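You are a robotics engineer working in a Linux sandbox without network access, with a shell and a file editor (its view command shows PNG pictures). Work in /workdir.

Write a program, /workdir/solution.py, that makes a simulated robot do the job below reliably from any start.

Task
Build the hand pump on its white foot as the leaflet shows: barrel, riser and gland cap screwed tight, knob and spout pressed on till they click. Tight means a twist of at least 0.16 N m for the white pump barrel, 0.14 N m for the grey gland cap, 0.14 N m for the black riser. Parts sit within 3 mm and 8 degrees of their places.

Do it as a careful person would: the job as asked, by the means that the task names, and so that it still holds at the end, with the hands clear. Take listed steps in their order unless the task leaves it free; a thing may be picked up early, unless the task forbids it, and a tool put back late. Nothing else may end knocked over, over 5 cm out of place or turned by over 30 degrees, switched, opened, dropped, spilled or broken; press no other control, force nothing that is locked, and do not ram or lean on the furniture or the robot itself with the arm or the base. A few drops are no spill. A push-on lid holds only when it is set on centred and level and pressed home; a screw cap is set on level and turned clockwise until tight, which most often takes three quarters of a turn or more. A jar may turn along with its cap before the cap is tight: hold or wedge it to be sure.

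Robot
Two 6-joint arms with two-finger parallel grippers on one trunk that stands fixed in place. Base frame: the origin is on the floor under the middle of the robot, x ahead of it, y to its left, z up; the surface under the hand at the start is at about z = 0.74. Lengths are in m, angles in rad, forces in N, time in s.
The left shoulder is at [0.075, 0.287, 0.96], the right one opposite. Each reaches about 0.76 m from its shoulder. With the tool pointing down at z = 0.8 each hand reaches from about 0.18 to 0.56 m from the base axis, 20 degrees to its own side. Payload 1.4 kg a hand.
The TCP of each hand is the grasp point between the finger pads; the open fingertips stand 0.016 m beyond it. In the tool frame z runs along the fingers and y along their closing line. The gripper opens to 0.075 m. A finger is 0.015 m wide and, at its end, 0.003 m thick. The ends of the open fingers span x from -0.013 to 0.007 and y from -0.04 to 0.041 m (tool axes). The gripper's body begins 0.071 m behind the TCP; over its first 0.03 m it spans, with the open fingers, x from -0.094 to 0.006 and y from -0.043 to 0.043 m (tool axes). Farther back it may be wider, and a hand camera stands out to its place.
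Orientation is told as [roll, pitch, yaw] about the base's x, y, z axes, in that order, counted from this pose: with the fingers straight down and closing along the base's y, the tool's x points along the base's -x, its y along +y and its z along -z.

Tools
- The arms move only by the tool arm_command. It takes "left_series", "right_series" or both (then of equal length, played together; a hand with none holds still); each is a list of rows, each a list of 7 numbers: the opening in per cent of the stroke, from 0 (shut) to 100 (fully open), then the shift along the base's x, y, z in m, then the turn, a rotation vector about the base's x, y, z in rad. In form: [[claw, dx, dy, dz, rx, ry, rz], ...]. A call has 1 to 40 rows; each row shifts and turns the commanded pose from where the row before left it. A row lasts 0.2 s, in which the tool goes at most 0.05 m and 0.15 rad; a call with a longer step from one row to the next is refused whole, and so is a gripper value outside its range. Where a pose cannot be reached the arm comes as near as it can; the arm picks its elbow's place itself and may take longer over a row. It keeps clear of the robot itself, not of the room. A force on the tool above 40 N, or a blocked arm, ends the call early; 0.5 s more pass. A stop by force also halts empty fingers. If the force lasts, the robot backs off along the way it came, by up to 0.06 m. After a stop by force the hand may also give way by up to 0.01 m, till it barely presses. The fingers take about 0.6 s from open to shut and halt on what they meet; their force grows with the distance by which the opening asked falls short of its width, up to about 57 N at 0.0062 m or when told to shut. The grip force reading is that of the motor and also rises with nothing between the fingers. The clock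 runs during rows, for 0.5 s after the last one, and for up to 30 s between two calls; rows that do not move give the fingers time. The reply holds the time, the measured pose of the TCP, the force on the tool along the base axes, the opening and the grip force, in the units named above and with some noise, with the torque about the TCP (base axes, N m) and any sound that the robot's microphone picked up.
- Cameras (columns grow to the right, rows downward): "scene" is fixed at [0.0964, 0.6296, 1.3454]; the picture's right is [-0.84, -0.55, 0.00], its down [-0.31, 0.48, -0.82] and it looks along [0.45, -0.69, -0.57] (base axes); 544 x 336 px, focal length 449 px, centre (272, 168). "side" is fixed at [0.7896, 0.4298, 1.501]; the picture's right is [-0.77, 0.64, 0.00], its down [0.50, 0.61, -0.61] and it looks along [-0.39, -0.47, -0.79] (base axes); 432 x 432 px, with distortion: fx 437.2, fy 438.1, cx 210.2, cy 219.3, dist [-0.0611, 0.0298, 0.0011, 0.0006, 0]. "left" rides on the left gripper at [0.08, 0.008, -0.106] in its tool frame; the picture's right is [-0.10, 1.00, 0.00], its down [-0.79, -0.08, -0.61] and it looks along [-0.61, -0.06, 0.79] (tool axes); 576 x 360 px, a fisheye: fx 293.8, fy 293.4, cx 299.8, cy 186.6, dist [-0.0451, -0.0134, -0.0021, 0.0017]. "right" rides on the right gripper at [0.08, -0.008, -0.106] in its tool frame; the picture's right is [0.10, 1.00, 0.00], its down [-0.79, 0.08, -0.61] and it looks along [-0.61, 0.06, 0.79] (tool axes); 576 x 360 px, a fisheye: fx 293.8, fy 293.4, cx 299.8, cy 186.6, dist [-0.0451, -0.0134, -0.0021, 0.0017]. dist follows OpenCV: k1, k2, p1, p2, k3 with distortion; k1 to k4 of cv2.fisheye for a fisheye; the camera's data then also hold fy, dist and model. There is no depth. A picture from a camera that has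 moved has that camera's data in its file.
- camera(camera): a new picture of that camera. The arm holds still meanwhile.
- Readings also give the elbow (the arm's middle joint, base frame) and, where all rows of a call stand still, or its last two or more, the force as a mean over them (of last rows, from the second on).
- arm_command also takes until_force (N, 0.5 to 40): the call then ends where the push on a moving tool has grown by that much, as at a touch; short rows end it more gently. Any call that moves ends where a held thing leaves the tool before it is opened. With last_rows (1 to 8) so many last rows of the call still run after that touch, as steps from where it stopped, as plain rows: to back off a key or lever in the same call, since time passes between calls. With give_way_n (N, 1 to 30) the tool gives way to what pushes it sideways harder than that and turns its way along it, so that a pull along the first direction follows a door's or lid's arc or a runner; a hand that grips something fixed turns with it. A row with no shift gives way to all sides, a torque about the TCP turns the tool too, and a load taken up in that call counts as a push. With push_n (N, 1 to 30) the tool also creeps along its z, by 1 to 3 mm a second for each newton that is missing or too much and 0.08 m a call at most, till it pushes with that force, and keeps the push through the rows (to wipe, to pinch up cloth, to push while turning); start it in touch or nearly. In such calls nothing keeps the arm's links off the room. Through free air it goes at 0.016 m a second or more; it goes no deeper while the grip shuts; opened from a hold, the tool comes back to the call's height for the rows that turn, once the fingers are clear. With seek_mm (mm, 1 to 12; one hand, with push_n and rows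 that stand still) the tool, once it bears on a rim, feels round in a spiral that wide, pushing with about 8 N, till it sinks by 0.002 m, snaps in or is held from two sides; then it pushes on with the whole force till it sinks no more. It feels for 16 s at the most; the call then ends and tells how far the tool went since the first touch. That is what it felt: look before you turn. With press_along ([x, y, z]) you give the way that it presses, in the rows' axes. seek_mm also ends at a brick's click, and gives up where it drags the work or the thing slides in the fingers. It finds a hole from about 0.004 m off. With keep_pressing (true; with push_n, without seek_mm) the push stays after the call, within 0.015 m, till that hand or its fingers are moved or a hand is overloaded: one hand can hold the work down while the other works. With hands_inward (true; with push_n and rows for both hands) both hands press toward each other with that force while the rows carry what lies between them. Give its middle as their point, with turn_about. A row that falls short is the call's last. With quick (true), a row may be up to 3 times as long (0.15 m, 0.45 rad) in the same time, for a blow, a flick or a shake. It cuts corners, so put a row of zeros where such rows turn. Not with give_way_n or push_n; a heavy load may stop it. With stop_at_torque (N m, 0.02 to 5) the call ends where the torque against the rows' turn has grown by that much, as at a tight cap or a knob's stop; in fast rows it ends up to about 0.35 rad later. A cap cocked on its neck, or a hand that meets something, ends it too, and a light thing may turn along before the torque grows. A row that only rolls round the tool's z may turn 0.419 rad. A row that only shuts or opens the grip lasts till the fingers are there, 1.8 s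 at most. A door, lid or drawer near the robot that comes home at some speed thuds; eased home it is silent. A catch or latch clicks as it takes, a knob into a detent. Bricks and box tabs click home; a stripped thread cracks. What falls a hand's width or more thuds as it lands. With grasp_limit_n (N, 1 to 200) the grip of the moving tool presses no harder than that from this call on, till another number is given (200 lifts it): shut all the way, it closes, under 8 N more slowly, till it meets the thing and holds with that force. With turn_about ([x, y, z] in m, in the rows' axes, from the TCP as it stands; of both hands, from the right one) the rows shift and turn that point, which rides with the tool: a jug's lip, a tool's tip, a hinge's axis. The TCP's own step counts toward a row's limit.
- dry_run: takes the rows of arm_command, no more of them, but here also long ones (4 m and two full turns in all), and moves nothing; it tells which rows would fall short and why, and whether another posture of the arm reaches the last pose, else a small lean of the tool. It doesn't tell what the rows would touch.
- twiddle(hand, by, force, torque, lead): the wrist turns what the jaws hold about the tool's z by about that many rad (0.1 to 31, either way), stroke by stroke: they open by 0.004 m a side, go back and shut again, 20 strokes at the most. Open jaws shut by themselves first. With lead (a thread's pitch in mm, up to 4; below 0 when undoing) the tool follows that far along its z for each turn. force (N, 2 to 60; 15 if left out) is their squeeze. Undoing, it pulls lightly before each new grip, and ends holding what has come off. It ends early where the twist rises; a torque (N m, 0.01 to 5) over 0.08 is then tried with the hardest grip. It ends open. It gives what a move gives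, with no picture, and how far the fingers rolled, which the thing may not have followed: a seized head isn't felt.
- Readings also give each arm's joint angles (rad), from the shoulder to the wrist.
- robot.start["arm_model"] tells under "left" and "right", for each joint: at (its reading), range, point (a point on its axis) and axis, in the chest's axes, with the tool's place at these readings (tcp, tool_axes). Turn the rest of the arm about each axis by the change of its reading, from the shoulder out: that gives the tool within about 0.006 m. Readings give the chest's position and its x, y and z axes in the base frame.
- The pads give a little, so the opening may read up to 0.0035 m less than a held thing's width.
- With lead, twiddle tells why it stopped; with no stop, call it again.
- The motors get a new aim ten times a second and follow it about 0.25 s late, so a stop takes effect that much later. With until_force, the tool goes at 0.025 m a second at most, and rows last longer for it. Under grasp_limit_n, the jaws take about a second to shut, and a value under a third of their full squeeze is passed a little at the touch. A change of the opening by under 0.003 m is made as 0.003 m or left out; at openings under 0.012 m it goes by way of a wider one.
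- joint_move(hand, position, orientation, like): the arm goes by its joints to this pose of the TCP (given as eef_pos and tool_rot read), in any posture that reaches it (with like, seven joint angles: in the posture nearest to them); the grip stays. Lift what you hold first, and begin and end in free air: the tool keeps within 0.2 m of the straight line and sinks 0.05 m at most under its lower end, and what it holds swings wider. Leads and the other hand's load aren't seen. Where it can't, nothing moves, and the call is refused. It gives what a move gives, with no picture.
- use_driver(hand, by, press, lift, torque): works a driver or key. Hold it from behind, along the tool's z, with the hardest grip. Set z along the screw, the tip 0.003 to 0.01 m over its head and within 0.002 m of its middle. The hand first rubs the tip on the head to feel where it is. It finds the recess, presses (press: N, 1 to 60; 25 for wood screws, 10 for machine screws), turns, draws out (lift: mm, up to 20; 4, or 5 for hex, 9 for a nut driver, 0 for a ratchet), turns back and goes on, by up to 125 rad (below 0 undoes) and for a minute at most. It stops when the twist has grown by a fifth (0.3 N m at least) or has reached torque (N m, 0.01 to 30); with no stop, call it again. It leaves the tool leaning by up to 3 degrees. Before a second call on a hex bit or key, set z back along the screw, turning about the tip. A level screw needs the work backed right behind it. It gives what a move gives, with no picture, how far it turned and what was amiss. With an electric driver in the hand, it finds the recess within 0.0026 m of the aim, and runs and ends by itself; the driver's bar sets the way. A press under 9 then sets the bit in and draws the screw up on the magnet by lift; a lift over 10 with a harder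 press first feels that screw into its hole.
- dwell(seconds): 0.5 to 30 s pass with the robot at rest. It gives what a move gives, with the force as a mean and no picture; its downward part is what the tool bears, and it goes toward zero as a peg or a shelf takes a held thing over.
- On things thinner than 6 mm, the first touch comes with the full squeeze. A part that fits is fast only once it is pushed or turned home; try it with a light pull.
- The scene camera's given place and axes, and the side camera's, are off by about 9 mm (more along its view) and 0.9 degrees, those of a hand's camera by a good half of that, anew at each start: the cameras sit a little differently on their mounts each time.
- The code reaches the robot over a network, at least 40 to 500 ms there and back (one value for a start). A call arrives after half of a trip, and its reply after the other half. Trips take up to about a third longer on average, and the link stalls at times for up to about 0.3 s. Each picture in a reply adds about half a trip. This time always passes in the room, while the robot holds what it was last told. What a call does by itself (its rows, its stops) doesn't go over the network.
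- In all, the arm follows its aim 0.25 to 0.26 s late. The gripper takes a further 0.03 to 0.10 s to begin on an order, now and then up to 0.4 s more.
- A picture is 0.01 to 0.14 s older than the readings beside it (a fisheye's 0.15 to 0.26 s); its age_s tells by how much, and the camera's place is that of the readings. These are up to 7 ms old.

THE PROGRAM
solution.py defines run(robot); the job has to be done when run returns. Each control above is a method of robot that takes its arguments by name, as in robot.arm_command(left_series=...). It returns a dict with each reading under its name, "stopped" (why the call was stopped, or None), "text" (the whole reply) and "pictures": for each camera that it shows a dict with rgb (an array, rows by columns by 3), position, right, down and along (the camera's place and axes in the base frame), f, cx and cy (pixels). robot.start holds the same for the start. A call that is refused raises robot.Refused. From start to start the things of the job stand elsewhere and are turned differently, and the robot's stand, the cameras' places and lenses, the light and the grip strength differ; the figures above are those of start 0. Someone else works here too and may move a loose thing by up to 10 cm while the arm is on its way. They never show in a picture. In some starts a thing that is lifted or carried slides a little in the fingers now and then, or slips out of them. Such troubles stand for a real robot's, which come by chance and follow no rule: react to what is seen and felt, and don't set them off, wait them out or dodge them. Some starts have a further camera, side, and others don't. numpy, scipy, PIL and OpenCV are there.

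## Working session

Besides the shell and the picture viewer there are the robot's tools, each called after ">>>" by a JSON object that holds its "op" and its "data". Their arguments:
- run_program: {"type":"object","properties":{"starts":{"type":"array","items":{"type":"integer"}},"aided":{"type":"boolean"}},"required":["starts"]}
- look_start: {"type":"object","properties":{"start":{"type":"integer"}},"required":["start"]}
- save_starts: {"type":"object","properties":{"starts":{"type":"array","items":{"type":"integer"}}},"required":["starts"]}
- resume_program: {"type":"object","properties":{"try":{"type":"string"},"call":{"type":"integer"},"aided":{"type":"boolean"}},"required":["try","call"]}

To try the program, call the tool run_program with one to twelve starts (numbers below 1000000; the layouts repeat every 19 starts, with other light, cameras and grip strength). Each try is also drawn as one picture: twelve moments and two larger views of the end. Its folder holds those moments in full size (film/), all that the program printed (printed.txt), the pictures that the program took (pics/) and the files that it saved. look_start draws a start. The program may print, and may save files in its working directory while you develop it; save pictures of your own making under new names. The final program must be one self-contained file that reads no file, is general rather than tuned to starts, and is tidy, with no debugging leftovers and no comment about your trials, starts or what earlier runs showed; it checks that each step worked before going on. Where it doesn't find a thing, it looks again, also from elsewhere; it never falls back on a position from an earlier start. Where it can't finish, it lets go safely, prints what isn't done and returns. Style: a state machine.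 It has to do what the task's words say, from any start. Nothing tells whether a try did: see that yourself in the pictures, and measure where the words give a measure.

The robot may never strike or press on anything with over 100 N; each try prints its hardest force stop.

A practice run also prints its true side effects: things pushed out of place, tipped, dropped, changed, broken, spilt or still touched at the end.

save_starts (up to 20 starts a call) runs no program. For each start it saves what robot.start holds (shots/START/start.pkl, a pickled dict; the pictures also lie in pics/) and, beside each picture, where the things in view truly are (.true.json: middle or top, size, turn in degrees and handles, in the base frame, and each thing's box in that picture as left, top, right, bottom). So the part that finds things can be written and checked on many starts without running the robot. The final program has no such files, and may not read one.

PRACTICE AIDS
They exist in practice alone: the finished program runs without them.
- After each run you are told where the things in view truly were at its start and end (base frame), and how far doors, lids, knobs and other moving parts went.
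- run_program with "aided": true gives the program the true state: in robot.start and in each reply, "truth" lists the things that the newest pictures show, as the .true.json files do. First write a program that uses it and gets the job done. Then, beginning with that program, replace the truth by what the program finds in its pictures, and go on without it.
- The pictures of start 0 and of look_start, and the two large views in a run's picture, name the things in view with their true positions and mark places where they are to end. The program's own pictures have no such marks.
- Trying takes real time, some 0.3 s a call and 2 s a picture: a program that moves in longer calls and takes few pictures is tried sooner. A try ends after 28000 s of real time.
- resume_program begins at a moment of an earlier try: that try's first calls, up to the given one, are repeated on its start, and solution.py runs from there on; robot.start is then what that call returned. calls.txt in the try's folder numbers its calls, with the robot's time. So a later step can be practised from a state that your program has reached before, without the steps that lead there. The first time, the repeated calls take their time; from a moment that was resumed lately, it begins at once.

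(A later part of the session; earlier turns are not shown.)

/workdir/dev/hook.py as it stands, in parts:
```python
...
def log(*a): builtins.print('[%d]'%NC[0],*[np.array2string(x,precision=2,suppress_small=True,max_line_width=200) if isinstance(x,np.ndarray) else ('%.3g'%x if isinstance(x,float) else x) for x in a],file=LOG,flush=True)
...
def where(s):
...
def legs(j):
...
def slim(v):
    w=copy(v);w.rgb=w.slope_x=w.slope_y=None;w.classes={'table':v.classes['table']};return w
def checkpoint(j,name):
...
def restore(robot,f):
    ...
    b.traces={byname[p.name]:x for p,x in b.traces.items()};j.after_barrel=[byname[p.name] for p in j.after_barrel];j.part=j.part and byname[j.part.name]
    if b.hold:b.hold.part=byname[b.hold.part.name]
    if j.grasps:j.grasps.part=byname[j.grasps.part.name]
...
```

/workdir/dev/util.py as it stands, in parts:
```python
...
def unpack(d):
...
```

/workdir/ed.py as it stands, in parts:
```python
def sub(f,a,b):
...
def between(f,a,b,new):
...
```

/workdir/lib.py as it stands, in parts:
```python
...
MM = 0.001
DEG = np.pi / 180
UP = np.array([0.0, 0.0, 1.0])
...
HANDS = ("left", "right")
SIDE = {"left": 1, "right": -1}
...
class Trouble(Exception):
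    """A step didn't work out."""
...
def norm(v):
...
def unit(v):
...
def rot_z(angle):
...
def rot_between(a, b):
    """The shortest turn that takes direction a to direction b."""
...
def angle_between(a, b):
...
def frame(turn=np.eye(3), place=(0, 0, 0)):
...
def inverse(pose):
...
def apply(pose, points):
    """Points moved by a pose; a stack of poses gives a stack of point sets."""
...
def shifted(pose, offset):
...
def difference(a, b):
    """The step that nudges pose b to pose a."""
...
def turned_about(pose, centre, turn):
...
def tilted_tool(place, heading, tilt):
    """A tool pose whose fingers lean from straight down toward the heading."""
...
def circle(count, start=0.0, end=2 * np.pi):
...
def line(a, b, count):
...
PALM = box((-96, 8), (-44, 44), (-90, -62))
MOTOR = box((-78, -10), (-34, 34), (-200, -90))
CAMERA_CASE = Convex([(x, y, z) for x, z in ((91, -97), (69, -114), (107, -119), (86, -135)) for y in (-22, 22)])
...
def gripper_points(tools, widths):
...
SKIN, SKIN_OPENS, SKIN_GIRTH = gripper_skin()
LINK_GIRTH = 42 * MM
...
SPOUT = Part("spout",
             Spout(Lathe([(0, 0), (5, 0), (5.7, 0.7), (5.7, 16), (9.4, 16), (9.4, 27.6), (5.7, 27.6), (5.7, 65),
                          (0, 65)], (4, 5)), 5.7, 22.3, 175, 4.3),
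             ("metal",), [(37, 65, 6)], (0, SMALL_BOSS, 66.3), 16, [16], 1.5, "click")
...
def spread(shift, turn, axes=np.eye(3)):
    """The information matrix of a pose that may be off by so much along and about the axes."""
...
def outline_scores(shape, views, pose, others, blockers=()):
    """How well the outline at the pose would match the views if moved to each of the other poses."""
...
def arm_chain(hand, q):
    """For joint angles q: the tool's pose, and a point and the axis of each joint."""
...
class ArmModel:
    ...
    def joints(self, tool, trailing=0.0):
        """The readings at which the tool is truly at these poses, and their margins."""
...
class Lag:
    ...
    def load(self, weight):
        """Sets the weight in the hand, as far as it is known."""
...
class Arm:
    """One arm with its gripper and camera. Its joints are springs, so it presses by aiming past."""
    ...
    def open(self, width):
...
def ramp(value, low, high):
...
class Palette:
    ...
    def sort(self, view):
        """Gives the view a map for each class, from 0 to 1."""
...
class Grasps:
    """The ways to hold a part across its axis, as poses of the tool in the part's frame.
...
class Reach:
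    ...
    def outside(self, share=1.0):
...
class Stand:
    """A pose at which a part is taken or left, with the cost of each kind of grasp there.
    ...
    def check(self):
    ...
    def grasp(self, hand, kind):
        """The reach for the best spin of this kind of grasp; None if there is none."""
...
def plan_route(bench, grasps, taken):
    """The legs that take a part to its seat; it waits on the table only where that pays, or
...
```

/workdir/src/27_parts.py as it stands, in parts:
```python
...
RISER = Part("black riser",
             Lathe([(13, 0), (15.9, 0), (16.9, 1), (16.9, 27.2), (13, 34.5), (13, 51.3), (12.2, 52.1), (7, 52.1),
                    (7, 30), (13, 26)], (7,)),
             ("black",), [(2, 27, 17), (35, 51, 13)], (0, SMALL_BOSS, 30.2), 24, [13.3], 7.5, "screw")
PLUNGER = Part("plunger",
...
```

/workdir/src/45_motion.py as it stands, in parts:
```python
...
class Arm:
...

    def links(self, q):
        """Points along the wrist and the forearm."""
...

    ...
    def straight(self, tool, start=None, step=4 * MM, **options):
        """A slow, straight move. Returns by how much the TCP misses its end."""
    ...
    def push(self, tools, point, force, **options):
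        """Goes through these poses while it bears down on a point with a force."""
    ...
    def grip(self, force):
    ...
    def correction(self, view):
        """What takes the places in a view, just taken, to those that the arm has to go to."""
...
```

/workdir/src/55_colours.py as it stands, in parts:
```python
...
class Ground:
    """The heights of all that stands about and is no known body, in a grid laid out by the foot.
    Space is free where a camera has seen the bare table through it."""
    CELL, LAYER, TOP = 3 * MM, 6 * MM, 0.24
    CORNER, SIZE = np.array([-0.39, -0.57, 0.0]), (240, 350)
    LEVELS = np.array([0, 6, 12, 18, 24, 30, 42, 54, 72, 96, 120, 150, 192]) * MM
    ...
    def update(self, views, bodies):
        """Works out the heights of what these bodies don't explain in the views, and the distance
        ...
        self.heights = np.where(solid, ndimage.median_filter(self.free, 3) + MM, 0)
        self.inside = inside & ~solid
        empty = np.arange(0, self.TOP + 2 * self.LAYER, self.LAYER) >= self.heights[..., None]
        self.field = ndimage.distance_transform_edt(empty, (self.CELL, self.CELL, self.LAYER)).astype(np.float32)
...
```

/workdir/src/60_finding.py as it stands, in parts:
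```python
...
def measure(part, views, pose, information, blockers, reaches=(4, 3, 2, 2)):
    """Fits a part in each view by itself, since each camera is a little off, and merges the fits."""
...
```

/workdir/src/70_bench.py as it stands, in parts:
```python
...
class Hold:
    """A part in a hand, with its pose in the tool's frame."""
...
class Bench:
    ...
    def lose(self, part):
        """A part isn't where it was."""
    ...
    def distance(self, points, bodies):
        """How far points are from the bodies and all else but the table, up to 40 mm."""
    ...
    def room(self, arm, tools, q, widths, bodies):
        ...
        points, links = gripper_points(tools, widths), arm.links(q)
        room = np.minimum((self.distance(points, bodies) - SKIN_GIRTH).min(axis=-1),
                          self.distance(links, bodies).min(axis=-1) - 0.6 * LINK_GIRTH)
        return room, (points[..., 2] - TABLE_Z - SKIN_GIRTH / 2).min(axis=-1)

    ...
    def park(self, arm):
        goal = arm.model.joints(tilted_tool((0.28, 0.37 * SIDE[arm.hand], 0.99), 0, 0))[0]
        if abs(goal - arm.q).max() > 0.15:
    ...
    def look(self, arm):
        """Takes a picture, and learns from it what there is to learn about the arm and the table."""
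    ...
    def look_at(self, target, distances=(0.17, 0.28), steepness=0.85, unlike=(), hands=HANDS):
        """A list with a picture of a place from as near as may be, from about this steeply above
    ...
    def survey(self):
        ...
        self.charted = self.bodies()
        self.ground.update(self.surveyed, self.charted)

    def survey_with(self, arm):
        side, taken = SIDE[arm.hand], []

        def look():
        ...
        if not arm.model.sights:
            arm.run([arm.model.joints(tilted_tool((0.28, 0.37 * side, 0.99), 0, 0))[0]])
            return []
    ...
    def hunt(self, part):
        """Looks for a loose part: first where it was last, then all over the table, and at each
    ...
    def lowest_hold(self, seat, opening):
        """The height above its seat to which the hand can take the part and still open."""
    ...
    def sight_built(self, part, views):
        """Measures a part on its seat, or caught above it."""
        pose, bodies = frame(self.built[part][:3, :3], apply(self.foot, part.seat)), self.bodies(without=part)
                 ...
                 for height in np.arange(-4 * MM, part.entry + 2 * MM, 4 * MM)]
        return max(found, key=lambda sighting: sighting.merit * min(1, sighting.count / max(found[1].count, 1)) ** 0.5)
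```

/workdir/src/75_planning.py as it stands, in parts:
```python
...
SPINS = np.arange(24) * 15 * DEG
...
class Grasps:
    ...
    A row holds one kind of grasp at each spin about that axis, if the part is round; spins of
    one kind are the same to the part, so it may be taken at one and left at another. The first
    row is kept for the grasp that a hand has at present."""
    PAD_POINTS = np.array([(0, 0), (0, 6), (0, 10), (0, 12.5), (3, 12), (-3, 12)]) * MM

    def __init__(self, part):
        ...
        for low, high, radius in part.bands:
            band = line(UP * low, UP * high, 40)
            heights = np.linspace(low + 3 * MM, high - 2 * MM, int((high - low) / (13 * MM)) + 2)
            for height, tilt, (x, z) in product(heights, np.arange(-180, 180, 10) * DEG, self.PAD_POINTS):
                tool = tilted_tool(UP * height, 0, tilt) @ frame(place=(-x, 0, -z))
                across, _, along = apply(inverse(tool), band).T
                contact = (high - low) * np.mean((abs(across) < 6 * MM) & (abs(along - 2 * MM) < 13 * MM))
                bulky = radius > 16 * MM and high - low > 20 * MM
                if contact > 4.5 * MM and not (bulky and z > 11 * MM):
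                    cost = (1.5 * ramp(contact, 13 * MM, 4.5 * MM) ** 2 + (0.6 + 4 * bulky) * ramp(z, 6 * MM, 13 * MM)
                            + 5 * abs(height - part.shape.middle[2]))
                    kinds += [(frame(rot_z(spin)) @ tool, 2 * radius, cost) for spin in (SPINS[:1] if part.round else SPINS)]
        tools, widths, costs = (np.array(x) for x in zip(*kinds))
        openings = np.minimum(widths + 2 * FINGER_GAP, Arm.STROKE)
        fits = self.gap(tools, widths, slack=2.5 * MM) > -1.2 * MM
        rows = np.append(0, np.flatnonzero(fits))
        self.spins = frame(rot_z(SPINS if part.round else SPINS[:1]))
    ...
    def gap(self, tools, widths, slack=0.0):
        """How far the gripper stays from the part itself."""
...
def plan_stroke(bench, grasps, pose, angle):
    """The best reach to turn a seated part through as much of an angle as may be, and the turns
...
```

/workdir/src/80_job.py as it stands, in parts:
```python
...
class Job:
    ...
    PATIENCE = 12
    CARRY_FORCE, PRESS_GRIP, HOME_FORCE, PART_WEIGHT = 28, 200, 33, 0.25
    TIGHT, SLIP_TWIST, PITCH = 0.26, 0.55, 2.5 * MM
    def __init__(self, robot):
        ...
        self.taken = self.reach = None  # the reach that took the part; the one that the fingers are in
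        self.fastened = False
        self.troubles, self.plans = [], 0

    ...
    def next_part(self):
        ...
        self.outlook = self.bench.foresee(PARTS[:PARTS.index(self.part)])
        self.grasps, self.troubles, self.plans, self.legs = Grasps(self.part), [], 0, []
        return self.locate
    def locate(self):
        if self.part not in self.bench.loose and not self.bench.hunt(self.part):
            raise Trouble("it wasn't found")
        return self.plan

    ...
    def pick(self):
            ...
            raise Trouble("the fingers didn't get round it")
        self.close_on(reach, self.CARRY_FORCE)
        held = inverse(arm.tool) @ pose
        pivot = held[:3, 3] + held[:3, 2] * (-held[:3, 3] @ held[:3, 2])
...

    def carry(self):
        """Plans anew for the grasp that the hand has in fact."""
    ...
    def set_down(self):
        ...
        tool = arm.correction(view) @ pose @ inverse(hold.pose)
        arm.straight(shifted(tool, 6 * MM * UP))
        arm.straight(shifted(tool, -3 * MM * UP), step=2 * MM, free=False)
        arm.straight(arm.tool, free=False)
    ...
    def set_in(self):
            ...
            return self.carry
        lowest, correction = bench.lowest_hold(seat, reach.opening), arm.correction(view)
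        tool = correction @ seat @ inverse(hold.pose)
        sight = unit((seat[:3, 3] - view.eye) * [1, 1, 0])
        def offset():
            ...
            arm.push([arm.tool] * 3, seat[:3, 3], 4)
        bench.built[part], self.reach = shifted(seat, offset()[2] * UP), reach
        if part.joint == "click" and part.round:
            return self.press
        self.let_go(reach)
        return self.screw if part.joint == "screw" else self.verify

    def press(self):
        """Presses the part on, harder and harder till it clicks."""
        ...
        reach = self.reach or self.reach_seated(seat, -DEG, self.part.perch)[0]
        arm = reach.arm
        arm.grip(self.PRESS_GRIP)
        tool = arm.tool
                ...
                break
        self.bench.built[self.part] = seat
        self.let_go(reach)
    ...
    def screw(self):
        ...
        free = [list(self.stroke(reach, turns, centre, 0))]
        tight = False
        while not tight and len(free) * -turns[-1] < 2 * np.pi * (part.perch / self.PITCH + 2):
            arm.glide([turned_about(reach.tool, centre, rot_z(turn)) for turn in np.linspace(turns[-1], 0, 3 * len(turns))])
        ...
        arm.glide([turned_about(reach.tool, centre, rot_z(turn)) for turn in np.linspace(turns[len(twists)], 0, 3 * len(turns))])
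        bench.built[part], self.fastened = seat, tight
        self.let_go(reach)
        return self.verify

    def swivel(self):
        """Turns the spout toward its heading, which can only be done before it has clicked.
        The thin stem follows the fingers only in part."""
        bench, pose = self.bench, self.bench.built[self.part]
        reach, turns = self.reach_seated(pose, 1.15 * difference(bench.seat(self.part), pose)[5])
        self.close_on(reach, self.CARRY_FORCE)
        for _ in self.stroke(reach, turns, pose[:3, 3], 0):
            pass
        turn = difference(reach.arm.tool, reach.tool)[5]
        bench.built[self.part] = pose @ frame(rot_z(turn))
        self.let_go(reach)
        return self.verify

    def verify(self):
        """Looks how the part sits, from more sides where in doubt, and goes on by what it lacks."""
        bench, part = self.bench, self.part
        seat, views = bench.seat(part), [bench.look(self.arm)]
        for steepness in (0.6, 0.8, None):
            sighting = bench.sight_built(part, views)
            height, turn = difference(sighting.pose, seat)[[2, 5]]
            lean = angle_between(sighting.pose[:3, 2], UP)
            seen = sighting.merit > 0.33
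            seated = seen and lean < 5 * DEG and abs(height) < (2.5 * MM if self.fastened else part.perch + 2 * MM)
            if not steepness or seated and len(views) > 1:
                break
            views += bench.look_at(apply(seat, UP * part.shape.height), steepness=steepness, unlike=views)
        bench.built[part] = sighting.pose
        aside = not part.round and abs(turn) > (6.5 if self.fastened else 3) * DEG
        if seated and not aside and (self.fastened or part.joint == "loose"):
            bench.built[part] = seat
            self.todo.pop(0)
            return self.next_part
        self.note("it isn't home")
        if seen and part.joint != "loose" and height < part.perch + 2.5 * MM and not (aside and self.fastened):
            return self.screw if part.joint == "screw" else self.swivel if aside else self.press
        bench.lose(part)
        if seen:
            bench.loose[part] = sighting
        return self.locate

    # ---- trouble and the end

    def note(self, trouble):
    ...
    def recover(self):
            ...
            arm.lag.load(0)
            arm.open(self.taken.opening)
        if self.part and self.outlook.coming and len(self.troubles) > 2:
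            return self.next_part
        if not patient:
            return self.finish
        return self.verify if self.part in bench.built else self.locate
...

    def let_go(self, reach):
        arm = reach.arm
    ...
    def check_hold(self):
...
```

```bash
cd /workdir && cat runs/033_start17/log.txt | cut -c1-420; cat > dev/t.py <<'EOF'
import os;os.chdir('/tmp')
from hook import *
j=restore(None,'/workdir/runs/032_start17/8.ck');b=j.bench;p=SPOUT
g=j.grasps=Grasps(p);s=Stand(b,g,b.loose[p].pose);s.check();legs_,v=plan_route(b,g,s.costs+g.costs);r=s.grasp(legs_[0].hand,legs_[0].kind)
for T in (r.tool,r.outside()): print(r.arm.model.joints(T),T.round(2))
print(r.arm.q)
for run in ('032_start17','032_start15','032_start12','030_start2'):
  foot,REC,built=pickle.load(open('/workdir/runs/%s/log.pkl'%run,'rb'))
  for d in REC:
    if run[-1]=='7' and d['n']>666 or run[-1]=='5' and (156<d['n']<280 or 870<d['n']<885) or run[-2:]=='12' and (920<d['n']<935 or 1148<d['n']) or run=='030_start2' and d['n']>156: print(run,d['n'],d['hand'],d['q'].round(2),d['tool'][:3,3].round(2))
EOF
python dev/t.py
```

```text
[666] CK 8
[666] APPROACH spout  |r t60 z38 ->seat
[668]   STOP ["right hand out of reach, approached as far as the arm can: row 13 (row 13: the arm would meet the robot's body; short by 0.004 m and 0.017 rad)"]
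[669] TROUBLE the arm was stopped on its way
[669] END todo 1
[669] cpu 6.11 rss 516
(array([-0.0337,  0.1705,  2.83  , -0.5134,  1.5622, -0.0584]), np.float64(0.2240300685098)) [[-0.84  0.03  0.55  0.3 ]
 [ 0.04  1.    0.   -0.31]
 [-0.55  0.02 -0.84  0.76]
 [ 0.    0.    0.    1.  ]]
(array([-0.0424, -0.278 ,  2.8695, -0.1046,  1.5574, -0.0657]), np.float64(0.18448972405066577)) [[-0.84  0.03  0.55  0.27]
 [ 0.04  1.    0.   -0.31]
 [-0.55  0.02 -0.84  0.81]
 [ 0.    0.    0.    1.  ]]
[-0.2258  0.0404  1.7329  1.2875  1.5861 -0.293 ]
032_start17 671 right [-0.05 -0.17  2.71  0.12  1.56 -0.07] [ 0.27 -0.31  0.81]
032_start17 679 right [-0.04 -0.32  2.82  0.02  1.56 -0.06] [ 0.26 -0.31  0.82]
032_start17 697 right [-0.04 -0.18  2.71  0.12  1.56 -0.08] [ 0.27 -0.31  0.81]
032_start17 709 right [ 0.27 -0.11  2.69  0.14  1.92  0.12] [ 0.27 -0.29  0.81]
032_start15 157 left [ 0.8   0.52  1.85  0.52  1.26 -0.79] [0.31 0.   0.81]
032_start15 160 right [ 0.34  0.29  2.04  0.65  1.46 -0.65] [ 0.36 -0.21  0.84]
032_start15 162 right [ 0.22  0.16  2.35  0.74  1.62 -0.92] [ 0.27 -0.3   0.83]
032_start15 277 left [-0.09  0.64  2.02 -0.41  1.35 -0.16] [0.54 0.32 0.81]
032_start15 279 left [-0.05  0.91  1.1   0.76  1.66  1.38] [0.6  0.3  0.85]
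032_start15 871 right [0.51 1.13 0.74 1.03 1.72 1.85] [0.55 0.   0.82]
032_start15 873 right [0.43 1.17 0.77 0.57 2.04 1.31] [ 0.65 -0.05  0.82]
032_start15 875 right [ 0.38  0.96  1.02  0.43  1.57 -1.12] [ 0.65 -0.09  0.87]
032_start15 877 right [ 1.02  0.83  1.21  0.8   1.48 -0.67] [0.32 0.11 0.83]
032_start15 882 left [0.02 0.07 2.44 0.46 1.54 0.5 ] [0.27 0.27 0.82]
032_start15 884 left [ 0.22 -0.11  2.78  0.28  1.31 -1.54] [0.24 0.25 0.8 ]
032_start12 923 left [ 0.57  0.35  2.14 -0.01  1.66 -0.23] [0.41 0.1  0.84]
032_start12 925 left [0.59 0.48 1.8  0.75 1.63 1.15] [0.34 0.07 0.84]
032_start12 927 left [0.25 0.02 2.53 0.51 1.57 1.18] [0.25 0.21 0.81]
032_start12 933 left [ 0.24 -0.23  2.77  0.29  1.19 -0.38] [0.21 0.22 0.81]
032_start12 1151 right [ 0.34  0.36  1.95  0.66  1.56 -0.82] [ 0.38 -0.22  0.85]
032_start12 1153 right [ 0.24  0.21  2.4   0.58  1.56 -0.57] [ 0.25 -0.28  0.8 ]
032_start12 1164 left [ 0.49  0.4   1.88  0.74  1.46 -1.19] [0.38 0.15 0.85]
032_start12 1166 left [ 0.79  0.04  2.45  0.55  1.51 -0.92] [0.23 0.16 0.82]
030_start2 158 right [-0.32  0.26  2.25  0.23  1.74  1.53] [ 0.39 -0.4   0.83]
030_start2 160 right [0.48 0.08 2.37 0.53 1.64 1.42] [ 0.27 -0.14  0.83]
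```

```bash
cd /workdir && cat > solution.py <<'EOF'
import sys;sys.path.insert(0,'/workdir/dev')
from hook import *
def run(robot):
    A={h:Arm(robot,h) for h in HANDS};R=np.random.default_rng(0);out=[]
    for a in A.values(): a.run([a.model.joints(tilted_tool((0.30,0.42*SIDE[a.hand],1.0),0,0))[0]])
    for h,n in (('right',800),('left',200)):
        a=A[h];k=0
        while k<n:
            q=R.uniform([-.5,-.7,1.5,-1.0,.6,-1.9],[1.5,.9,3.0,1.5,2.5,1.9]);T=arm_chain(h,q)[0]
            if not (.76<T[2,3]<1.1 and T[2,2]<-.2 and .12<T[0,3]<.36 and T[1,3]*SIDE[h]>-.1): continue
            k+=1
            try: t=robot.dry_run(**{h+'_series':[[100,*difference(T,a.command).tolist()]]})['text']
            except Exception as e: t='EXC '+str(e)
            out.append((h,q,t))
    pickle.dump(out,open('dry.pkl','wb'))
EOF
```

```text
(no output)
```

>>> {"op": "resume_program", "data": {"try": "032_start17", "call": 1}}

```text
start 17: the program ran to its end; ended at 194 s after 1002 calls; force stops 0; side effects: none; picture: runs/034_start17/film.png
truly, at the start (base frame, m): green strainer middle [0.376, 0.023, 0.751], turned 49.0 degrees; red inlet valve middle [0.378, -0.145, 0.751], turned 141.0 degrees; yellow outlet valve middle [0.5, -0.168, 0.751], turned -163.0 degrees; pump plunger middle [0.569, 0.213, 0.782], turned -42.0 degrees; white pump barrel middle [0.397, 0.141, 0.764], turned 147.0 degrees; black riser middle [0.512, -0.263, 0.757], turned -166.0 degrees; grey gland cap middle [0.456, 0.243, 0.749], turned -149.0 degrees; blue pump knob middle [0.529, 0.147, 0.753], turned 165.0 degrees; swivel spout middle [0.329, -0.331, 0.748], turned 180.0 degrees; black dust cap middle [0.405, -0.415, 0.75], turned -90.0 degrees; round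 charger middle [0.485, -0.42, 0.757], turned -90.0 degrees; red blade fuse middle [0.385, -0.497, 0.754], turned -90.0 degrees
truly, at the end (base frame, m): green strainer middle [0.376, 0.023, 0.751], turned 49.0 degrees; red inlet valve middle [0.378, -0.145, 0.751], turned 141.0 degrees; yellow outlet valve middle [0.5, -0.168, 0.751], turned -163.0 degrees; pump plunger middle [0.569, 0.213, 0.782], turned -42.0 degrees; white pump barrel middle [0.397, 0.141, 0.764], turned 147.0 degrees; black riser middle [0.512, -0.263, 0.757], turned -166.0 degrees; grey gland cap middle [0.456, 0.243, 0.749], turned -149.0 degrees; blue pump knob middle [0.529, 0.147, 0.753], turned 165.0 degrees; swivel spout middle [0.329, -0.331, 0.748], turned 180.0 degrees; red blade fuse middle [0.385, -0.497, 0.754], turned -90.0 degrees; black dust cap middle [0.405, -0.415, 0.75], turned -90.0 degrees; blue blade fuse middle [0.385, -0.545, 0.754], turned -90.0 degrees; round charger middle [0.485, -0.42, 0.757], turned -90.0 degrees; orange blade fuse middle [0.385, -0.593, 0.754], turned -90.0 degrees; battery voltmeter middle [0.56, -0.42, 0.754], turned -90.0 degrees; switch panel fascia middle [0.52, -0.63, 0.782], turned -90.0 degrees
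```

```bash
cd /workdir && cat > dev/t.py <<'EOF'
from util import *
import re,collections
D=pickle.load(open('/workdir/runs/034_start17/dry.pkl','rb'))
C=collections.Counter(re.sub(r'[-\d.]+','#',t)[:230] for h,q,t in D)
for k,v in C.most_common(8): print(v,k)
EOF
python dev/t.py
```

```text
687 every row is in reach
143 right hand would fall short: row # (row #: the arm would meet the robot's body; short by # m and # rad; no clear posture reaches the last pose from here)
75 right hand would fall short: row # (row #: the arm would meet the robot's body; short by # m and # rad; no clear posture reaches the last pose from here; it does with the tool turned by [#, #, #] rad about the base axes)
40 left hand would fall short: row # (row #: the arm would meet the robot's body; short by # m and # rad; no clear posture reaches the last pose from here)
23 left hand would fall short: row # (row #: the arm would meet the robot's body; short by # m and # rad; no clear posture reaches the last pose from here; it does with the tool turned by [#, #, #] rad about the base axes)
18 right hand would fall short: row # (row #: joint # at its end (# is at the shoulder); short by # m and # rad; another posture of the arm reaches the last pose)
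9 right hand would fall short: row # (row #: the arm would meet the robot's body; short by # m and # rad; another posture of the arm reaches the last pose)
3 right hand would fall short: row # (row #: joint # at its end (# is at the shoulder); short by # m and # rad; no clear posture reaches the last pose from here)
```

```bash
cd /workdir && cat > dev/t.py <<'EOF'
from util import *
from scipy.optimize import differential_evolution
D=[d for d in pickle.load(open('/workdir/runs/034_start17/dry.pkl','rb')) if 'another' not in d[2] and 'joint' not in d[2]]
y=np.array(['body' in t for h,q,t in D]);P=[];W=[]
for h,q,t in D:
    T,pts,_=arm_chain(h,q);m=[1,SIDE[h],1];P.append(gripper_points(T,.075)*m);W.append(pts*m)
P=np.array(P);W=np.array(W)
def best(d,name):
    o=np.argsort(d);e=np.cumsum(~y[o])+(y.sum()-np.cumsum(y[o]));i=e.argmin();print(name,'err',e[i],'thr %.3f'%d[o][i],'max bad %.3f'%d[y].max(),'good below that',(d[~y]<d[y].max()).sum(),'of',(~y).sum());return e[i]
best(P[...,0].min(1),'xmin')
best(norm(P[...,:2]-[.06,.3]).min(1),'post')
def f(v):
    c=np.array(v[:3]);h=np.array(v[3:6]);e=abs(P[:,::3]-c)-h;return (norm(np.maximum(e,0))+np.minimum(e.max(-1),0)).min(1)
def loss(v):
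    d=f(v)-.03;return np.log1p(np.exp(np.where(y,d,-d)/.003).clip(0,50)).sum()
r=differential_evolution(loss,[(-.1,.15),(0,.4),(.5,1),(0,.2),(0,.4),(0,.5)],maxiter=40,popsize=10,seed=0);print(r.x,r.fun);d=f(r.x);best(d,'box')
for i in np.argsort(-d*y)[:8]: print(D[i][1].round(2),d[i].round(3),P[i][P[i][:,0].argmin()].round(3),D[i][2][70:110])
EOF
time python dev/t.py
```

```text
xmin err 214 thr 0.090 max bad 0.168 good below that 369 of 687
post err 188 thr 0.059 max bad 0.358 good below that 686 of 687
[-0.0385  0.076   0.7677  0.181   0.3426  0.0659] 103.95077767690424
box err 36 thr 0.030 max bad 0.101 good below that 308 of 687
[ 1.5  -0.4   2.53  0.16  2.07  1.88] 0.101 [-0.027 -0.021  1.019] t's body; short by 0.017 m and 0.035 rad
[-0.2  -0.67  2.66  0.67  1.85 -0.2 ] 0.089 [0.073 0.366 0.962] t's body; short by 0.012 m and 0.035 rad
[ 1.2  -0.42  2.35  1.34  1.87  0.05] 0.084 [0.046 0.297 1.064] t's body; short by 0.019 m and 0.087 rad
[ 0.21 -0.31  2.64  0.52  1.42  0.28] 0.083 [0.102 0.263 0.93 ] t's body; short by 0.05 m and 0.052 rad;
[ 0.59 -0.6   2.51  1.31  2.19  0.76] 0.076 [0.024 0.27  1.   ] t's body; short by 0.06 m and 0.175 rad;
[-0.31  0.15  2.36  1.45  1.19  0.19] 0.074 [0.099 0.269 0.929] t's body; short by 0.025 m and 0.105 rad
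[ 0.12 -0.43  2.46  1.02  1.15 -0.05] 0.064 [0.07  0.266 1.02 ] t's body; short by 0.043 m and 0.087 rad
[-0.14  0.17  2.42  1.39  0.76 -0.51] 0.064 [0.09  0.335 1.017] t's body; short by 0.035 m and 0.14 rad;
real	0m12.184s
user	0m12.602s
sys	0m0.064s
```

```bash
cd /workdir && cat >> dev/t.py <<'EOF'
EOF
cat > dev/t.py <<'EOF'
from util import *
from scipy.optimize import differential_evolution
D=[d for d in pickle.load(open('/workdir/runs/034_start17/dry.pkl','rb')) if 'another' not in d[2] and 'joint' not in d[2]]
y=np.array(['body' in t for h,q,t in D]);K=np.vstack([b.corners for b in (PALM,MOTOR,CAMERA_CASE)])
P=np.array([apply(arm_chain(h,q)[0],K)*[1,SIDE[h],1] for h,q,t in D])
def f(v):
    x,yy,z=np.moveaxis(P,-1,0)
    return np.minimum(np.maximum(x-v[0],z-v[1]),np.maximum(np.hypot(x-v[4],yy-.3)-v[2],z-v[3])).min(1)
def loss(v):
    d=f(v);return np.log1p(np.exp(np.where(y,d,-d)/.003).clip(0,50)).sum()
r=differential_evolution(loss,[(.1,.2),(.8,.95),(0,.12),(.95,1.2),(0,.1)],maxiter=60,popsize=10,seed=0);print(r.x,r.fun);d=f(r.x)
print(np.sort(d[y])[-14:].round(3),np.sort(d[~y])[:14].round(3))
EOF
python dev/t.py
```

```text
[0.1743 0.8779 0.1137 0.9885 0.019 ] 221.88025707090094
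[0.016 0.017 0.018 0.02  0.023 0.028 0.029 0.033 0.034 0.042 0.042 0.047 0.056 0.081] [-0.048 -0.045 -0.034 -0.029 -0.022 -0.022 -0.022 -0.019 -0.019 -0.015 -0.012 -0.011 -0.011 -0.011]
```

```bash
cd /workdir && cat > dev/t.py <<'EOF'
from util import *
from scipy.optimize import differential_evolution
D=[d for d in pickle.load(open('/workdir/runs/034_start17/dry.pkl','rb')) if 'another' not in d[2] and 'joint' not in d[2] and arm_chain(d[0],d[1])[0][0,3]>.19]
y=np.array(['body' in t for h,q,t in D]);print(len(y),y.sum())
for name,K in (('cam',CAMERA_CASE.corners),('cam+palm',np.vstack([CAMERA_CASE.corners,PALM.corners])),('skin',(SKIN+SKIN_OPENS*.075)[::3])):
  P=np.array([apply(arm_chain(h,q)[0],K)*[1,SIDE[h],1] for h,q,t in D])
  def f(v):
    x,yy,z=np.moveaxis(P,-1,0)
    return np.minimum(np.maximum(np.maximum(x-v[0],z-v[1]),yy-v[5]),np.maximum(np.hypot(x-v[4],yy-.3)-v[2],z-v[3])).min(1)
  def loss(v):
    d=f(v);return np.log1p(np.exp(np.where(y,d,-d)/.003).clip(0,50)).sum()
  r=differential_evolution(loss,[(.1,.2),(.8,.95),(0,.12),(.95,1.2),(0,.1),(.3,.6)],maxiter=60,popsize=10,seed=0);print(name,r.x,r.fun);d=f(r.x)
  print(np.sort(d[y])[-10:].round(3),np.sort(d[~y])[:10].round(3))
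for i in np.argsort(-d*y)[:4]: print(D[i][1].round(2),d[i].round(3),arm_chain(*D[i][:2])[0][:3,3].round(2),D[i][2][70:110])
EOF
python dev/t.py
```

```text
703 105
cam [0.171  0.8626 0.0562 0.9743 0.0553 0.3411] 273.24982500669853
[0.102 0.107 0.107 0.112 0.119 0.121 0.127 0.13  0.135 0.137] [-0.004 -0.     0.002  0.002  0.002  0.004  0.006  0.006  0.007  0.008]
cam+palm [0.1755 0.8645 0.0605 0.9744 0.0505 0.4192] 79.94126684035166
[0.014 0.015 0.022 0.027 0.028 0.03  0.03  0.045 0.046 0.069] [-0.009 -0.008 -0.006 -0.005 -0.004 -0.004 -0.002  0.001  0.001  0.002]
skin [0.1692 0.8578 0.0648 0.9924 0.0489 0.4444] 27.330031724778678
[-0.002 -0.002 -0.001 -0.    -0.     0.001  0.001  0.003  0.005  0.011] [-0.005 -0.004 -0.003 -0.002 -0.002 -0.001  0.     0.001  0.001  0.002]
[ 0.36  0.2   2.68  0.38  2.19 -0.65] 0.011 [0.23 0.36 0.81] 's body; short by 0.006 m and 0.035 rad;
[-0.39  0.29  2.6   0.69  0.83  0.85] 0.005 [ 0.22 -0.22  0.84] t's body; short by 0.003 m and 0.017 rad
[-0.4   0.32  2.78  0.12  0.8   1.02] 0.003 [0.24 0.22 0.8 ] 's body; short by 0.013 m and 0.07 rad; 
[ 1.02  0.14  2.74 -0.69  1.35 -1.24] 0.001 [0.26 0.01 0.85] t's body; short by 0.008 m and 0.035 rad
```

```bash
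cd /workdir && python - <<'EOF'
import glob,re,numpy as np
n=0
for f in sorted(glob.glob('runs/03[0-2]_*/log.txt')):
    part=''
    for l in open(f):
        m=re.match(r'\[\d+\] [A-Z_]+ (\w+)',l)
        if m: part=m.group(1)
        if ' hold ' in l:
            n+=1;v=np.array(l.split('[')[2].split(']')[0].split(),float);s=float(l.split()[2])
            if np.linalg.norm(v[:3])>3.5 or np.linalg.norm(v[3:])>7 or s<.4: print(f[5:16],part,l.strip()[:70])
        if 'left t' in l and 'STOP' in l or 'thud' in l: print(f[5:16],l[:100])
print(n)
EOF
sed -n 1,74p src/30_vision.py
```

```text
030_start3/ riser [300]   hold 0.567 [-5.3  0.   3.4  0.3  6.1 -0. ] foot True
030_start6/ riser [336]   hold 0.751 [-3.7  0.4  1.1 -1.   4.8 -0.2] foot True
030_start6/ [756]   STOP stopped in row 4 (right hand): the held thing left the tool; the commanded pose is now 
031_start4/ spout [740]   hold 0.388 [-1.5  0.8 -0.8  2.4 -0.7  1.1] foot False
032_start12 riser [322]   hold 0.739 [-9.1 -0.4  5.6  1.1  3.8  0.2] foot True
032_start12 spout [746]   hold 0.633 [ 2.6 -0.5 13.3  0.1 -1.7 -0.3] foot True
032_start12 spout [748]   hold 0.57 [ 3.9 -0.2  3.7  0.4  2.5  0.5] foot True
032_start14 riser [353]   hold 0.627 [-7.7  0.4  6.5 -0.6  2.9  0.2] foot True
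032_start17 riser [305]   hold 0.627 [-7.1  0.1  3.2  0.5  6.1 -0.2] foot True
032_start18 riser [317]   hold 0.618 [-3.   0.7  3.5 -0.2 -7.3 -0.6] foot True
215
# ---------------------------------------------------------------------------- pictures

def sample(image, pixels, method=cv2.INTER_LINEAR):
    return cv2.remap(image, pixels[..., 0].astype(np.float32), pixels[..., 1].astype(np.float32),
                     method, borderMode=cv2.BORDER_REPLICATE)


class View:
    """A picture with its lens, the pose of its camera, and its colour gradients. Blockers are
    bodies that were in the way only at that moment."""

    def __init__(self, picture):
        self.rgb = np.asarray(picture["rgb"], np.uint8)
        self.focal = np.array([picture["f"], picture.get("fy", picture["f"])])
        self.centre = np.array([picture["cx"], picture["cy"]])
        self.fisheye = picture.get("model") == "fisheye"
        self.lens = list(picture.get("dist", [0] * 5))
        u, _, v = np.linalg.svd(np.array([picture[k] for k in ("right", "down", "along")]).T)
        self.pose = frame(u @ v, picture["position"])
        image = self.rgb.astype(np.float32)
        image *= 110 / max(np.percentile(image[:150].mean(axis=2), 60), 30)
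        grey = image.mean(axis=2, keepdims=True)
        image = cv2.GaussianBlur(grey + 1.5 * (image - grey), (0, 0), 0.6)
        self.slope_x = cv2.Sobel(image, -1, 1, 0, scale=1 / 8)
        self.slope_y = cv2.Sobel(image, -1, 0, 1, scale=1 / 8)
        rows, cols = np.indices(image.shape[:2])
        self.usable = np.pad(np.ones(np.subtract(rows.shape, 6), bool), 3)
        if self.fisheye:
            self.usable &= np.hypot(cols - self.centre[0], rows - self.centre[1]) < 0.97 * self.focal[0]
        self.doubt = np.diag(np.repeat([MM, 0.25 * DEG], 3) ** 2)
        self.blockers, self.classes, self.sighted = [], {}, False
        self.strokes = None

    @property
    def eye(self):
        return self.pose[:3, 3]

    def doubt_at(self, point):
        """The covariance that the doubt about the camera's pose gives to a thing at this point."""
        lever = np.eye(6)
        lever[:3, 3:] = np.cross(point - self.eye, np.eye(3))
        return lever @ self.doubt @ lever.T

    def project(self, points):
        local = (points - self.eye) @ self.pose[:3, :3]
        off_axis = np.hypot(local[..., 0], local[..., 1]) + 1e-12
        k = self.lens
        if self.fisheye:
            angle = np.minimum(np.arctan2(off_axis, local[..., 2]), 1.4)
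            a2 = angle * angle
            radius = angle * (1 + a2 * (k[0] + a2 * (k[1] + a2 * (k[2] + a2 * k[3]))))
        else:
            radius = np.minimum(off_axis / np.maximum(local[..., 2], 1e-6), 1.2)
            radius = radius * (1 + radius ** 2 * (k[0] + radius ** 2 * k[1]))
        return local[..., :2] * (radius / off_axis)[..., None] * self.focal + self.centre

    def index(self, pixels):
        """The row and column at which to look up these pixels."""
        height, width = self.usable.shape
        return (np.clip(pixels[..., 1] + 0.5, 0, height - 1).astype(int),
                np.clip(pixels[..., 0] + 0.5, 0, width - 1).astype(int))

    def shows(self, points, blockers=()):
        """Which points lie in the picture with none of the blockers in front."""
        shown = self.usable[self.index(self.project(points))]
        for body in [*blockers, *self.blockers]:
            if shown.any():
                shown[shown] = ~body.hides(points[shown], self.eye, 0.5 * MM)
        return shown

    def silhouette(self, bodies, grow):
        """The pixels that the bodies cover, and those up to so many pixels away."""
        mask = np.zeros(self.usable.shape, np.uint8)
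        for body in bodies:
```

```bash
cd /workdir && cat > e.py <<'EOF'
from ed import *
f='40_arm.py'
open('src/'+f,'a').write('''

def trunk_room(hand, q):
    """How far the gripper stays from the robot's own stand and from the post of its arm."""
    x, y, z = np.moveaxis(gripper_points(arm_chain(hand, q)[0], 0.075)[..., ::3, :], -1, 0)
    stand = np.maximum(x - 0.176, z - 0.864)
    post = np.maximum(np.hypot(x - 0.05, abs(y) - 0.3) - 0.072, z - 1.0)
    return np.minimum(stand, post).min(axis=-1)
''')
f='70_bench.py'
sub(f,'''        room = np.minimum((self.distance(points, bodies) - SKIN_GIRTH).min(axis=-1),
                          self.distance(links, bodies).min(axis=-1) - 0.6 * LINK_GIRTH)
''','''        room = np.min([(self.distance(points, bodies) - SKIN_GIRTH).min(axis=-1), trunk_room(arm.hand, q),
                       self.distance(links, bodies).min(axis=-1) - 0.6 * LINK_GIRTH], axis=0)
''')
sub(f,"goal = arm.model.joints(tilted_tool((0.28, 0.37 * SIDE[arm.hand], 0.99), 0, 0))[0]","goal = arm.parking()")
sub(f,"arm.run([arm.model.joints(tilted_tool((0.28, 0.37 * side, 0.99), 0, 0))[0]])","arm.run([arm.parking()])")
sub('45_motion.py','''    def links(self, q):''','''    def parking(self):
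        """The joint angles at which the arm waits, high up and off to its side."""
        return self.model.joints(tilted_tool((0.32, 0.37 * SIDE[self.hand], 1.03), 0, 12 * DEG))[0]

    def links(self, q):''')
sub(f,'''        self.ground.update(self.surveyed, self.charted)

    def survey_with''','''        self.ground.update(self.surveyed, self.charted)
        for view in self.surveyed:
            view.slope_x = view.slope_y = view.strokes = None

    def survey_with''')
sub(f,'''        return max(found, key=lambda sighting: sighting.merit * min(1, sighting.count / max(found[1].count, 1)) ** 0.5)
''','''
        def worth(sighting):
            return sighting.merit * min(1, sighting.count / max(found[1].count, 1)) ** 0.5

        level = max(found, key=worth)
        leaning = max(search_leaning(part, views, pose, bodies), key=worth) if level.merit < self.SURE else level
        return leaning if worth(leaning) > worth(level) + 0.1 else level
''')
sub(f,'"""Measures a part on its seat, or caught above it."""','"""Measures a part on its seat, or caught above it, be it level or leaning."""')
f='60_finding.py'
open('src/'+f,'a').write('''

def search_leaning(part, views, seat, bodies):
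    """Sightings of a part that stands askew on or above its seat."""
    shifts = np.mgrid[-6:7:2, -6:7:2, 0:part.entry / MM + 4:2].reshape(3, -1).T * MM
    guesses = []
    for lean, count in ((8, 6), (16, 12), (25, 16)):
        for axis in circle(count):
            pose = turned_about(seat, seat[:3, 3] + 10 * MM * UP, Rotation.from_rotvec(lean * DEG * axis).as_matrix())
            others = shifted(pose, shifts)
            scores = outline_scores(part.shape, views, others[len(others) // 2], others, bodies)
            guesses.append((scores.max(), others[scores.argmax()]))
    return [measure(part, views, pose, spread(2 * MM, 6 * DEG), bodies, (5, 3, 2, 2))
            for _, pose in sorted(guesses, key=lambda guess: -guess[0])[:4]]
''')
f='55_colours.py'
sub(f,'''        self.inside = inside & ~solid
''','''        apart = np.min([norm(self.cells - apply(body.pose, body.shape.middle)) - body.shape.bound for body in bodies], axis=0)
        beyond = -self.CORNER[1] - np.arange(self.SIZE[1]) * self.CELL - self.NEIGHBOUR
        self.heights = np.maximum(self.heights, 40 * MM * ((beyond > 0) & (apart > 15 * MM) & ~air))
        self.inside = inside & ~solid & (beyond < -35 * MM)
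''')
sub(f,'''    Space is free where a camera has seen the bare table through it."""
    CELL, LAYER, TOP = 3 * MM, 6 * MM, 0.24
''','''    Space is free where a camera has seen the bare table through it, except low over the next work
    place to the right, where grey things may pass for table."""
    CELL, LAYER, TOP, NEIGHBOUR = 3 * MM, 6 * MM, 0.24, 0.37
''')
f='27_parts.py'
sub(f,"(35, 51, 13)","(39, 51, 13)")
f='75_planning.py'
between(f,"            band = line(UP * low, UP * high, 40)\n","        tools, widths, costs = (np","""            band = line(UP * low, UP * high, 40)
            heights = np.linspace(low + 3 * MM, high - 2 * MM, int((high - low) / (13 * MM)) + 2)
            bulky = radius > 16 * MM and high - low > 20 * MM
            for height, tilt, (x, z) in product(heights, np.arange(-180, 180, 10) * DEG, self.PAD_POINTS):
                tool = tilted_tool(UP * height, 0, tilt) @ frame(place=(-x, 0, -z))
                across, _, along = apply(inverse(tool), band).T
                contact = (high - low) * np.mean((abs(across) < 6 * MM) & (abs(along - 2 * MM) < 13 * MM))
                if contact > 4.5 * MM and not (bulky and z > 11 * MM):
                    cost = (1.5 * ramp(contact, 13 * MM, 4.5 * MM) ** 2 + (0.6 + 4 * bulky) * ramp(z, 6 * MM, 13 * MM)
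                            + 5 * abs(height - part.shape.middle[2]))
                    kinds += [(frame(rot_z(spin)) @ tool, 2 * radius, cost) for spin in (SPINS[:1] if part.round else SPINS)]
        if not part.round:
            kinds += [(tilted_tool(place, heading, tilt), 2 * part.shape.tube, -1.0) for place, heading, tilt
                      in product(part.shape.path[[5, 9]], (0, np.pi), np.arange(-50, 71, 10) * DEG)]
""")
sub(f,'''one kind are the same to the part, so it may be taken at one and left at another. The first
    row is kept for the grasp that a hand has at present."""''','''one kind are the same to the part, so it may be taken at one and left at another. The first
    row is kept for the grasp that a hand has at present. The spout may also be held flat by its
    bend, which leaves no doubt about where it points."""''')
sub(f,"        fits = self.gap(tools, widths, slack=2.5 * MM) > -1.2 * MM\n","""        fits = np.concatenate([self.gap(tools[i:i + 1000], widths[i:i + 1000], slack=2.5 * MM) > -1.2 * MM
                               for i in range(0, len(tools), 1000)])
""")
f='80_job.py'
sub(f,"CARRY_FORCE, PRESS_GRIP, HOME_FORCE, PART_WEIGHT = 28,","CARRY_FORCE, PRESS_GRIP, HOME_FORCE, PART_WEIGHT = 38,")
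sub(f,"        self.fastened = False\n        self.troubles","        self.progress = None  # on its seat the part is \"set on\", \"turned\", \"fast\" or \"spinning\"\n        self.troubles")
sub(f,"self.grasps, self.troubles, self.plans, self.legs = Grasps(self.part), [], 0, []","self.grasps, self.progress, self.troubles, self.plans, self.legs = Grasps(self.part), None, [], 0, []")
between(f,"        self.close_on(reach, self.CARRY_FORCE)\n        held =","    def carry",'''        self.close_on(reach, self.PRESS_GRIP if self.progress else self.CARRY_FORCE)
        held = inverse(arm.tool) @ pose
        pivot = held[:3, 3] + held[:3, 2] * (-held[:3, 3] @ held[:3, 2])
        held = shifted(turned_about(held, pivot, rot_between(held[:3, 2], held[:3, 2] * [1, 0, 1])), pivot * [0, -1, 0])
        del bench.loose[part]
        arm.lag.load(self.PART_WEIGHT)
        if self.progress:
            self.draw_off(arm, pose)
        bench.hold, self.taken, self.reach, self.progress = Hold(part, arm, held, arm.width), reach, None, None
        arm.straight(shifted(arm.tool, 45 * MM * unit(UP + 0.3 * reach.way)), step=7 * MM)
        self.check_hold()
        return self.carry

''')
sub(f,'''        arm.straight(shifted(tool, 6 * MM * UP))
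''','''        if arm.straight(shifted(tool, 6 * MM * UP), step=3 * MM) > 7 * MM:
            bench.ground.inside[norm(bench.ground.cells - pose[:3, 3]) < hold.part.shape.height] = False
            raise Trouble("something is in the way on the table")
''')
sub(f,"        lowest, correction = bench.lowest_hold(seat, reach.opening), arm.correction(view)\n","        lowest, correction, arm.clicked = bench.lowest_hold(seat, reach.opening), arm.correction(view), False\n")
sub(f,'''        bench.built[part], self.reach = shifted(seat, offset()[2] * UP), reach
        if part.joint == "click" and part.round:
            return self.press
        self.let_go(reach)
        return self.screw if part.joint == "screw" else self.verify
''','''        bench.built[part], self.reach = shifted(seat, offset()[2] * UP), reach
        self.progress = "fast" if arm.clicked and part.joint == "click" else "set on"
        if part.joint == "click" and part.round:
            return self.press
        self.let_go(reach)
        return self.verify
''')
between(f,"        arm = reach.arm\n        arm.grip(self.PRESS_GRIP)","        self.bench.built[self.part] = seat",'''        arm, reach.arm.clicked = reach.arm, False
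        self.close_on(reach, self.PRESS_GRIP)
        tool = arm.tool
        for force in range(10, 46, 5):
            arm.push([tool] * 2, seat[:3, 3], force)
            if arm.clicked or self.progress == "fast" or arm.reply[f"{arm.hand}_force"][2] > self.HOME_FORCE:
                self.progress = "fast"
                break
''')
sub(f,"        tight = False\n","        tight, self.progress = False, \"turned\"\n")
sub(f,"        bench.built[part], self.fastened = seat, tight\n","        bench.built[part], self.progress = seat, \"fast\" if tight else \"spinning\"\n")
between(f,'''    def swivel(self):''','    # ---- trouble and the end','''    def swivel(self):
        """Turns the spout toward its heading, which can only be done before it has clicked."""
        bench, pose = self.bench, self.bench.built[self.part]
        reach, turns = self.reach_seated(pose, difference(bench.seat(self.part), pose)[5])
        self.close_on(reach, self.CARRY_FORCE)
        self.progress = "turned"
        for _ in self.stroke(reach, turns, pose[:3, 3], 0):
            pass
        turn = difference(reach.arm.tool, reach.tool)[5]
        bench.built[self.part] = pose @ frame(rot_z(turn))
        self.let_go(reach)
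        return self.verify

    def verify(self):
        """Looks how the part sits, from more sides where in doubt, and goes on by what it lacks.
        One that leans, or has dropped past its thread, is taken off and set in anew."""
        bench, part, fast = self.bench, self.part, self.progress == "fast"
        seat, views = bench.seat(part), [bench.look(self.arm)]
        lowest = part.perch * (self.progress == "set on") - 4.5 * MM
        for steepness in (0.6, 0.8, 0.4, None):
            sighting = bench.sight_built(part, views)
            height, turn = difference(sighting.pose, seat)[[2, 5]]
            seen = sighting.merit > 0.33
            level = seen and angle_between(sighting.pose[:3, 2], UP) < 5 * DEG and lowest < height < part.perch + 2.5 * MM
            home = level and height < 2.5 * MM
            if not steepness or (home if fast else level) and len(views) > 1:
                break
            views += bench.look_at(apply(seat, UP * part.shape.height), steepness=steepness, unlike=views)
        bench.built[part] = sighting.pose
        aside = not part.round and abs(turn) > (6.5 if fast else 4) * DEG
        if home and not aside and (fast or part.joint == "loose"):
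            bench.built[part] = seat
            self.todo.pop(0)
            return self.next_part
        if not level or self.progress != "set on":
            self.note("it isn't home")
        if part.joint == "screw" and (fast or level and self.progress != "spinning"):
            return self.screw
        if part.joint == "click" and level and not (aside and fast):
            return self.swivel if aside else self.press
        bench.lose(part)
        if seen:
            bench.loose[part] = sighting
        return self.locate

''')
sub(f,'''        if self.part not in self.bench.loose and not self.bench.hunt(self.part):
            raise Trouble("it wasn't found")
''','''        if self.part not in self.bench.loose:
            self.progress = None
            if not self.bench.hunt(self.part):
                raise Trouble("it wasn't found")
''')
sub(f,'''            arm.open(self.taken.opening)
''','''            arm.open(self.taken.opening)
            seat = bench.seat(self.part)
            if norm((arm.tool - seat)[:2, 3]) < 40 * MM and not self.outlook.coming:
                bench.built[self.part], self.progress = seat, "set on"
''')
sub(f,'''    def let_go(self, reach):''','''    def draw_off(self, arm, pose):
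        """Draws the part straight up off its seat. If it holds, it is still built in."""
        clear = shifted(arm.tool, self.part.entry * UP)
        for force in (0, 15, 30):
            arm.push([arm.tool] * 3, pose[:3, 3], -force)
            if arm.straight(clear, free=False) < 6 * MM:
                return
        self.bench.built[self.part], self.progress = pose, "turned"
        raise Trouble("it doesn't come off")

    def let_go(self, reach):''')
sub('/workdir/dev/hook.py',"w=copy(v);w.rgb=w.slope_x=w.slope_y=None;","w=copy(v);w.rgb=w.slope_x=w.slope_y=w.strokes=None;")
sub('/workdir/dev/hook.py',"    if b.hold:b.hold.part","    j.progress=getattr(j,'progress',None)\n    if b.hold:b.hold.part")
EOF
python e.py; python build.py; cat > dev/t.py <<'EOF'
import os;os.chdir('/tmp')
from hook import *
run='032_start14'
j=restore(None,'/workdir/runs/%s/4.ck'%run);b=j.bench
g=j.grasps=Grasps(RISER);s=Stand(b,g,b.loose[RISER].pose);s.check();j.legs,v=plan_route(b,g,s.costs+g.costs);print(v,legs(j))
del b.loose[RISER]
foot,REC,built=pickle.load(open('/workdir/runs/%s/log.pkl'%run,'rb'))
d=min(REC,key=lambda d:abs(d['n']-365));v=unpack(d);b.palettes[d['hand']].sort(v);v.doubt=d['doubt'];v.blockers=[]
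t=time.time();b.built[RISER]=b.seat(RISER);r=b.sight_built(RISER,[v]);p=inverse(b.foot)@r.pose;print(d['n'],r.merit,r.count,(p[:3,3]*1e3).round(1),(p[:2,2]/DEG).round(1),time.time()-t)
print([(a.parking().round(2)) for a in b.arms.values()])
g=j.grasps=Grasps(RISER);s=Stand(b,g,r.pose);del b.built[RISER];s.check();j.legs,v=plan_route(b,g,s.costs+g.costs);print(v,legs(j))
j=restore(None,'/workdir/runs/032_start17/8.ck');b=j.bench;g=j.grasps=Grasps(SPOUT);print(len(g.costs),(g.costs<0).sum())
s=Stand(b,g,b.loose[SPOUT].pose);s.check();j.legs,v=plan_route(b,g,s.costs+g.costs);print(v,legs(j));del b.loose[SPOUT]
for yaw,a in ((0,-1),(-75,75),(100,-100),(10,-10)):
    r,t=plan_stroke(b,g,b.seat(SPOUT,yaw*DEG),a*DEG);print(r.arm.hand,(inverse(b.seat(SPOUT,yaw*DEG))@r.tool)[:3,1:].T.round(3).ravel(),t[-1]/DEG)
import resource;print(resource.getrusage(0).ru_maxrss>>10)
EOF
python dev/t.py
```

```text
1.9137780332248635  |r t-70 z44 ->seat
365 0.7501936524207147 137 [  0.5 -46.5  41.1] [ -4.2 -15.5] 0.5826201438903809
[array([-0.25,  0.02,  1.6 ,  1.3 ,  1.54, -0.26]), array([-0.28, -0.18,  1.78,  1.31,  1.52, -0.24])]
0.017378100177264575  |r t30 z16 ->seat
13648 52
3.421546479290526  |r t70 z35 ->seat
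right [-0.    -1.     0.    -0.174  0.    -0.985  0.013  0.     0.085] -1.0
left [-0.    -1.     0.    -0.643  0.    -0.766  0.013  0.     0.085] 75.0
right [-0.    -1.     0.    -0.342  0.    -0.94   0.004  0.     0.078] -100.0
right [-0.    -1.     0.    -0.174  0.    -0.985  0.013  0.     0.085] -10.0
442
```

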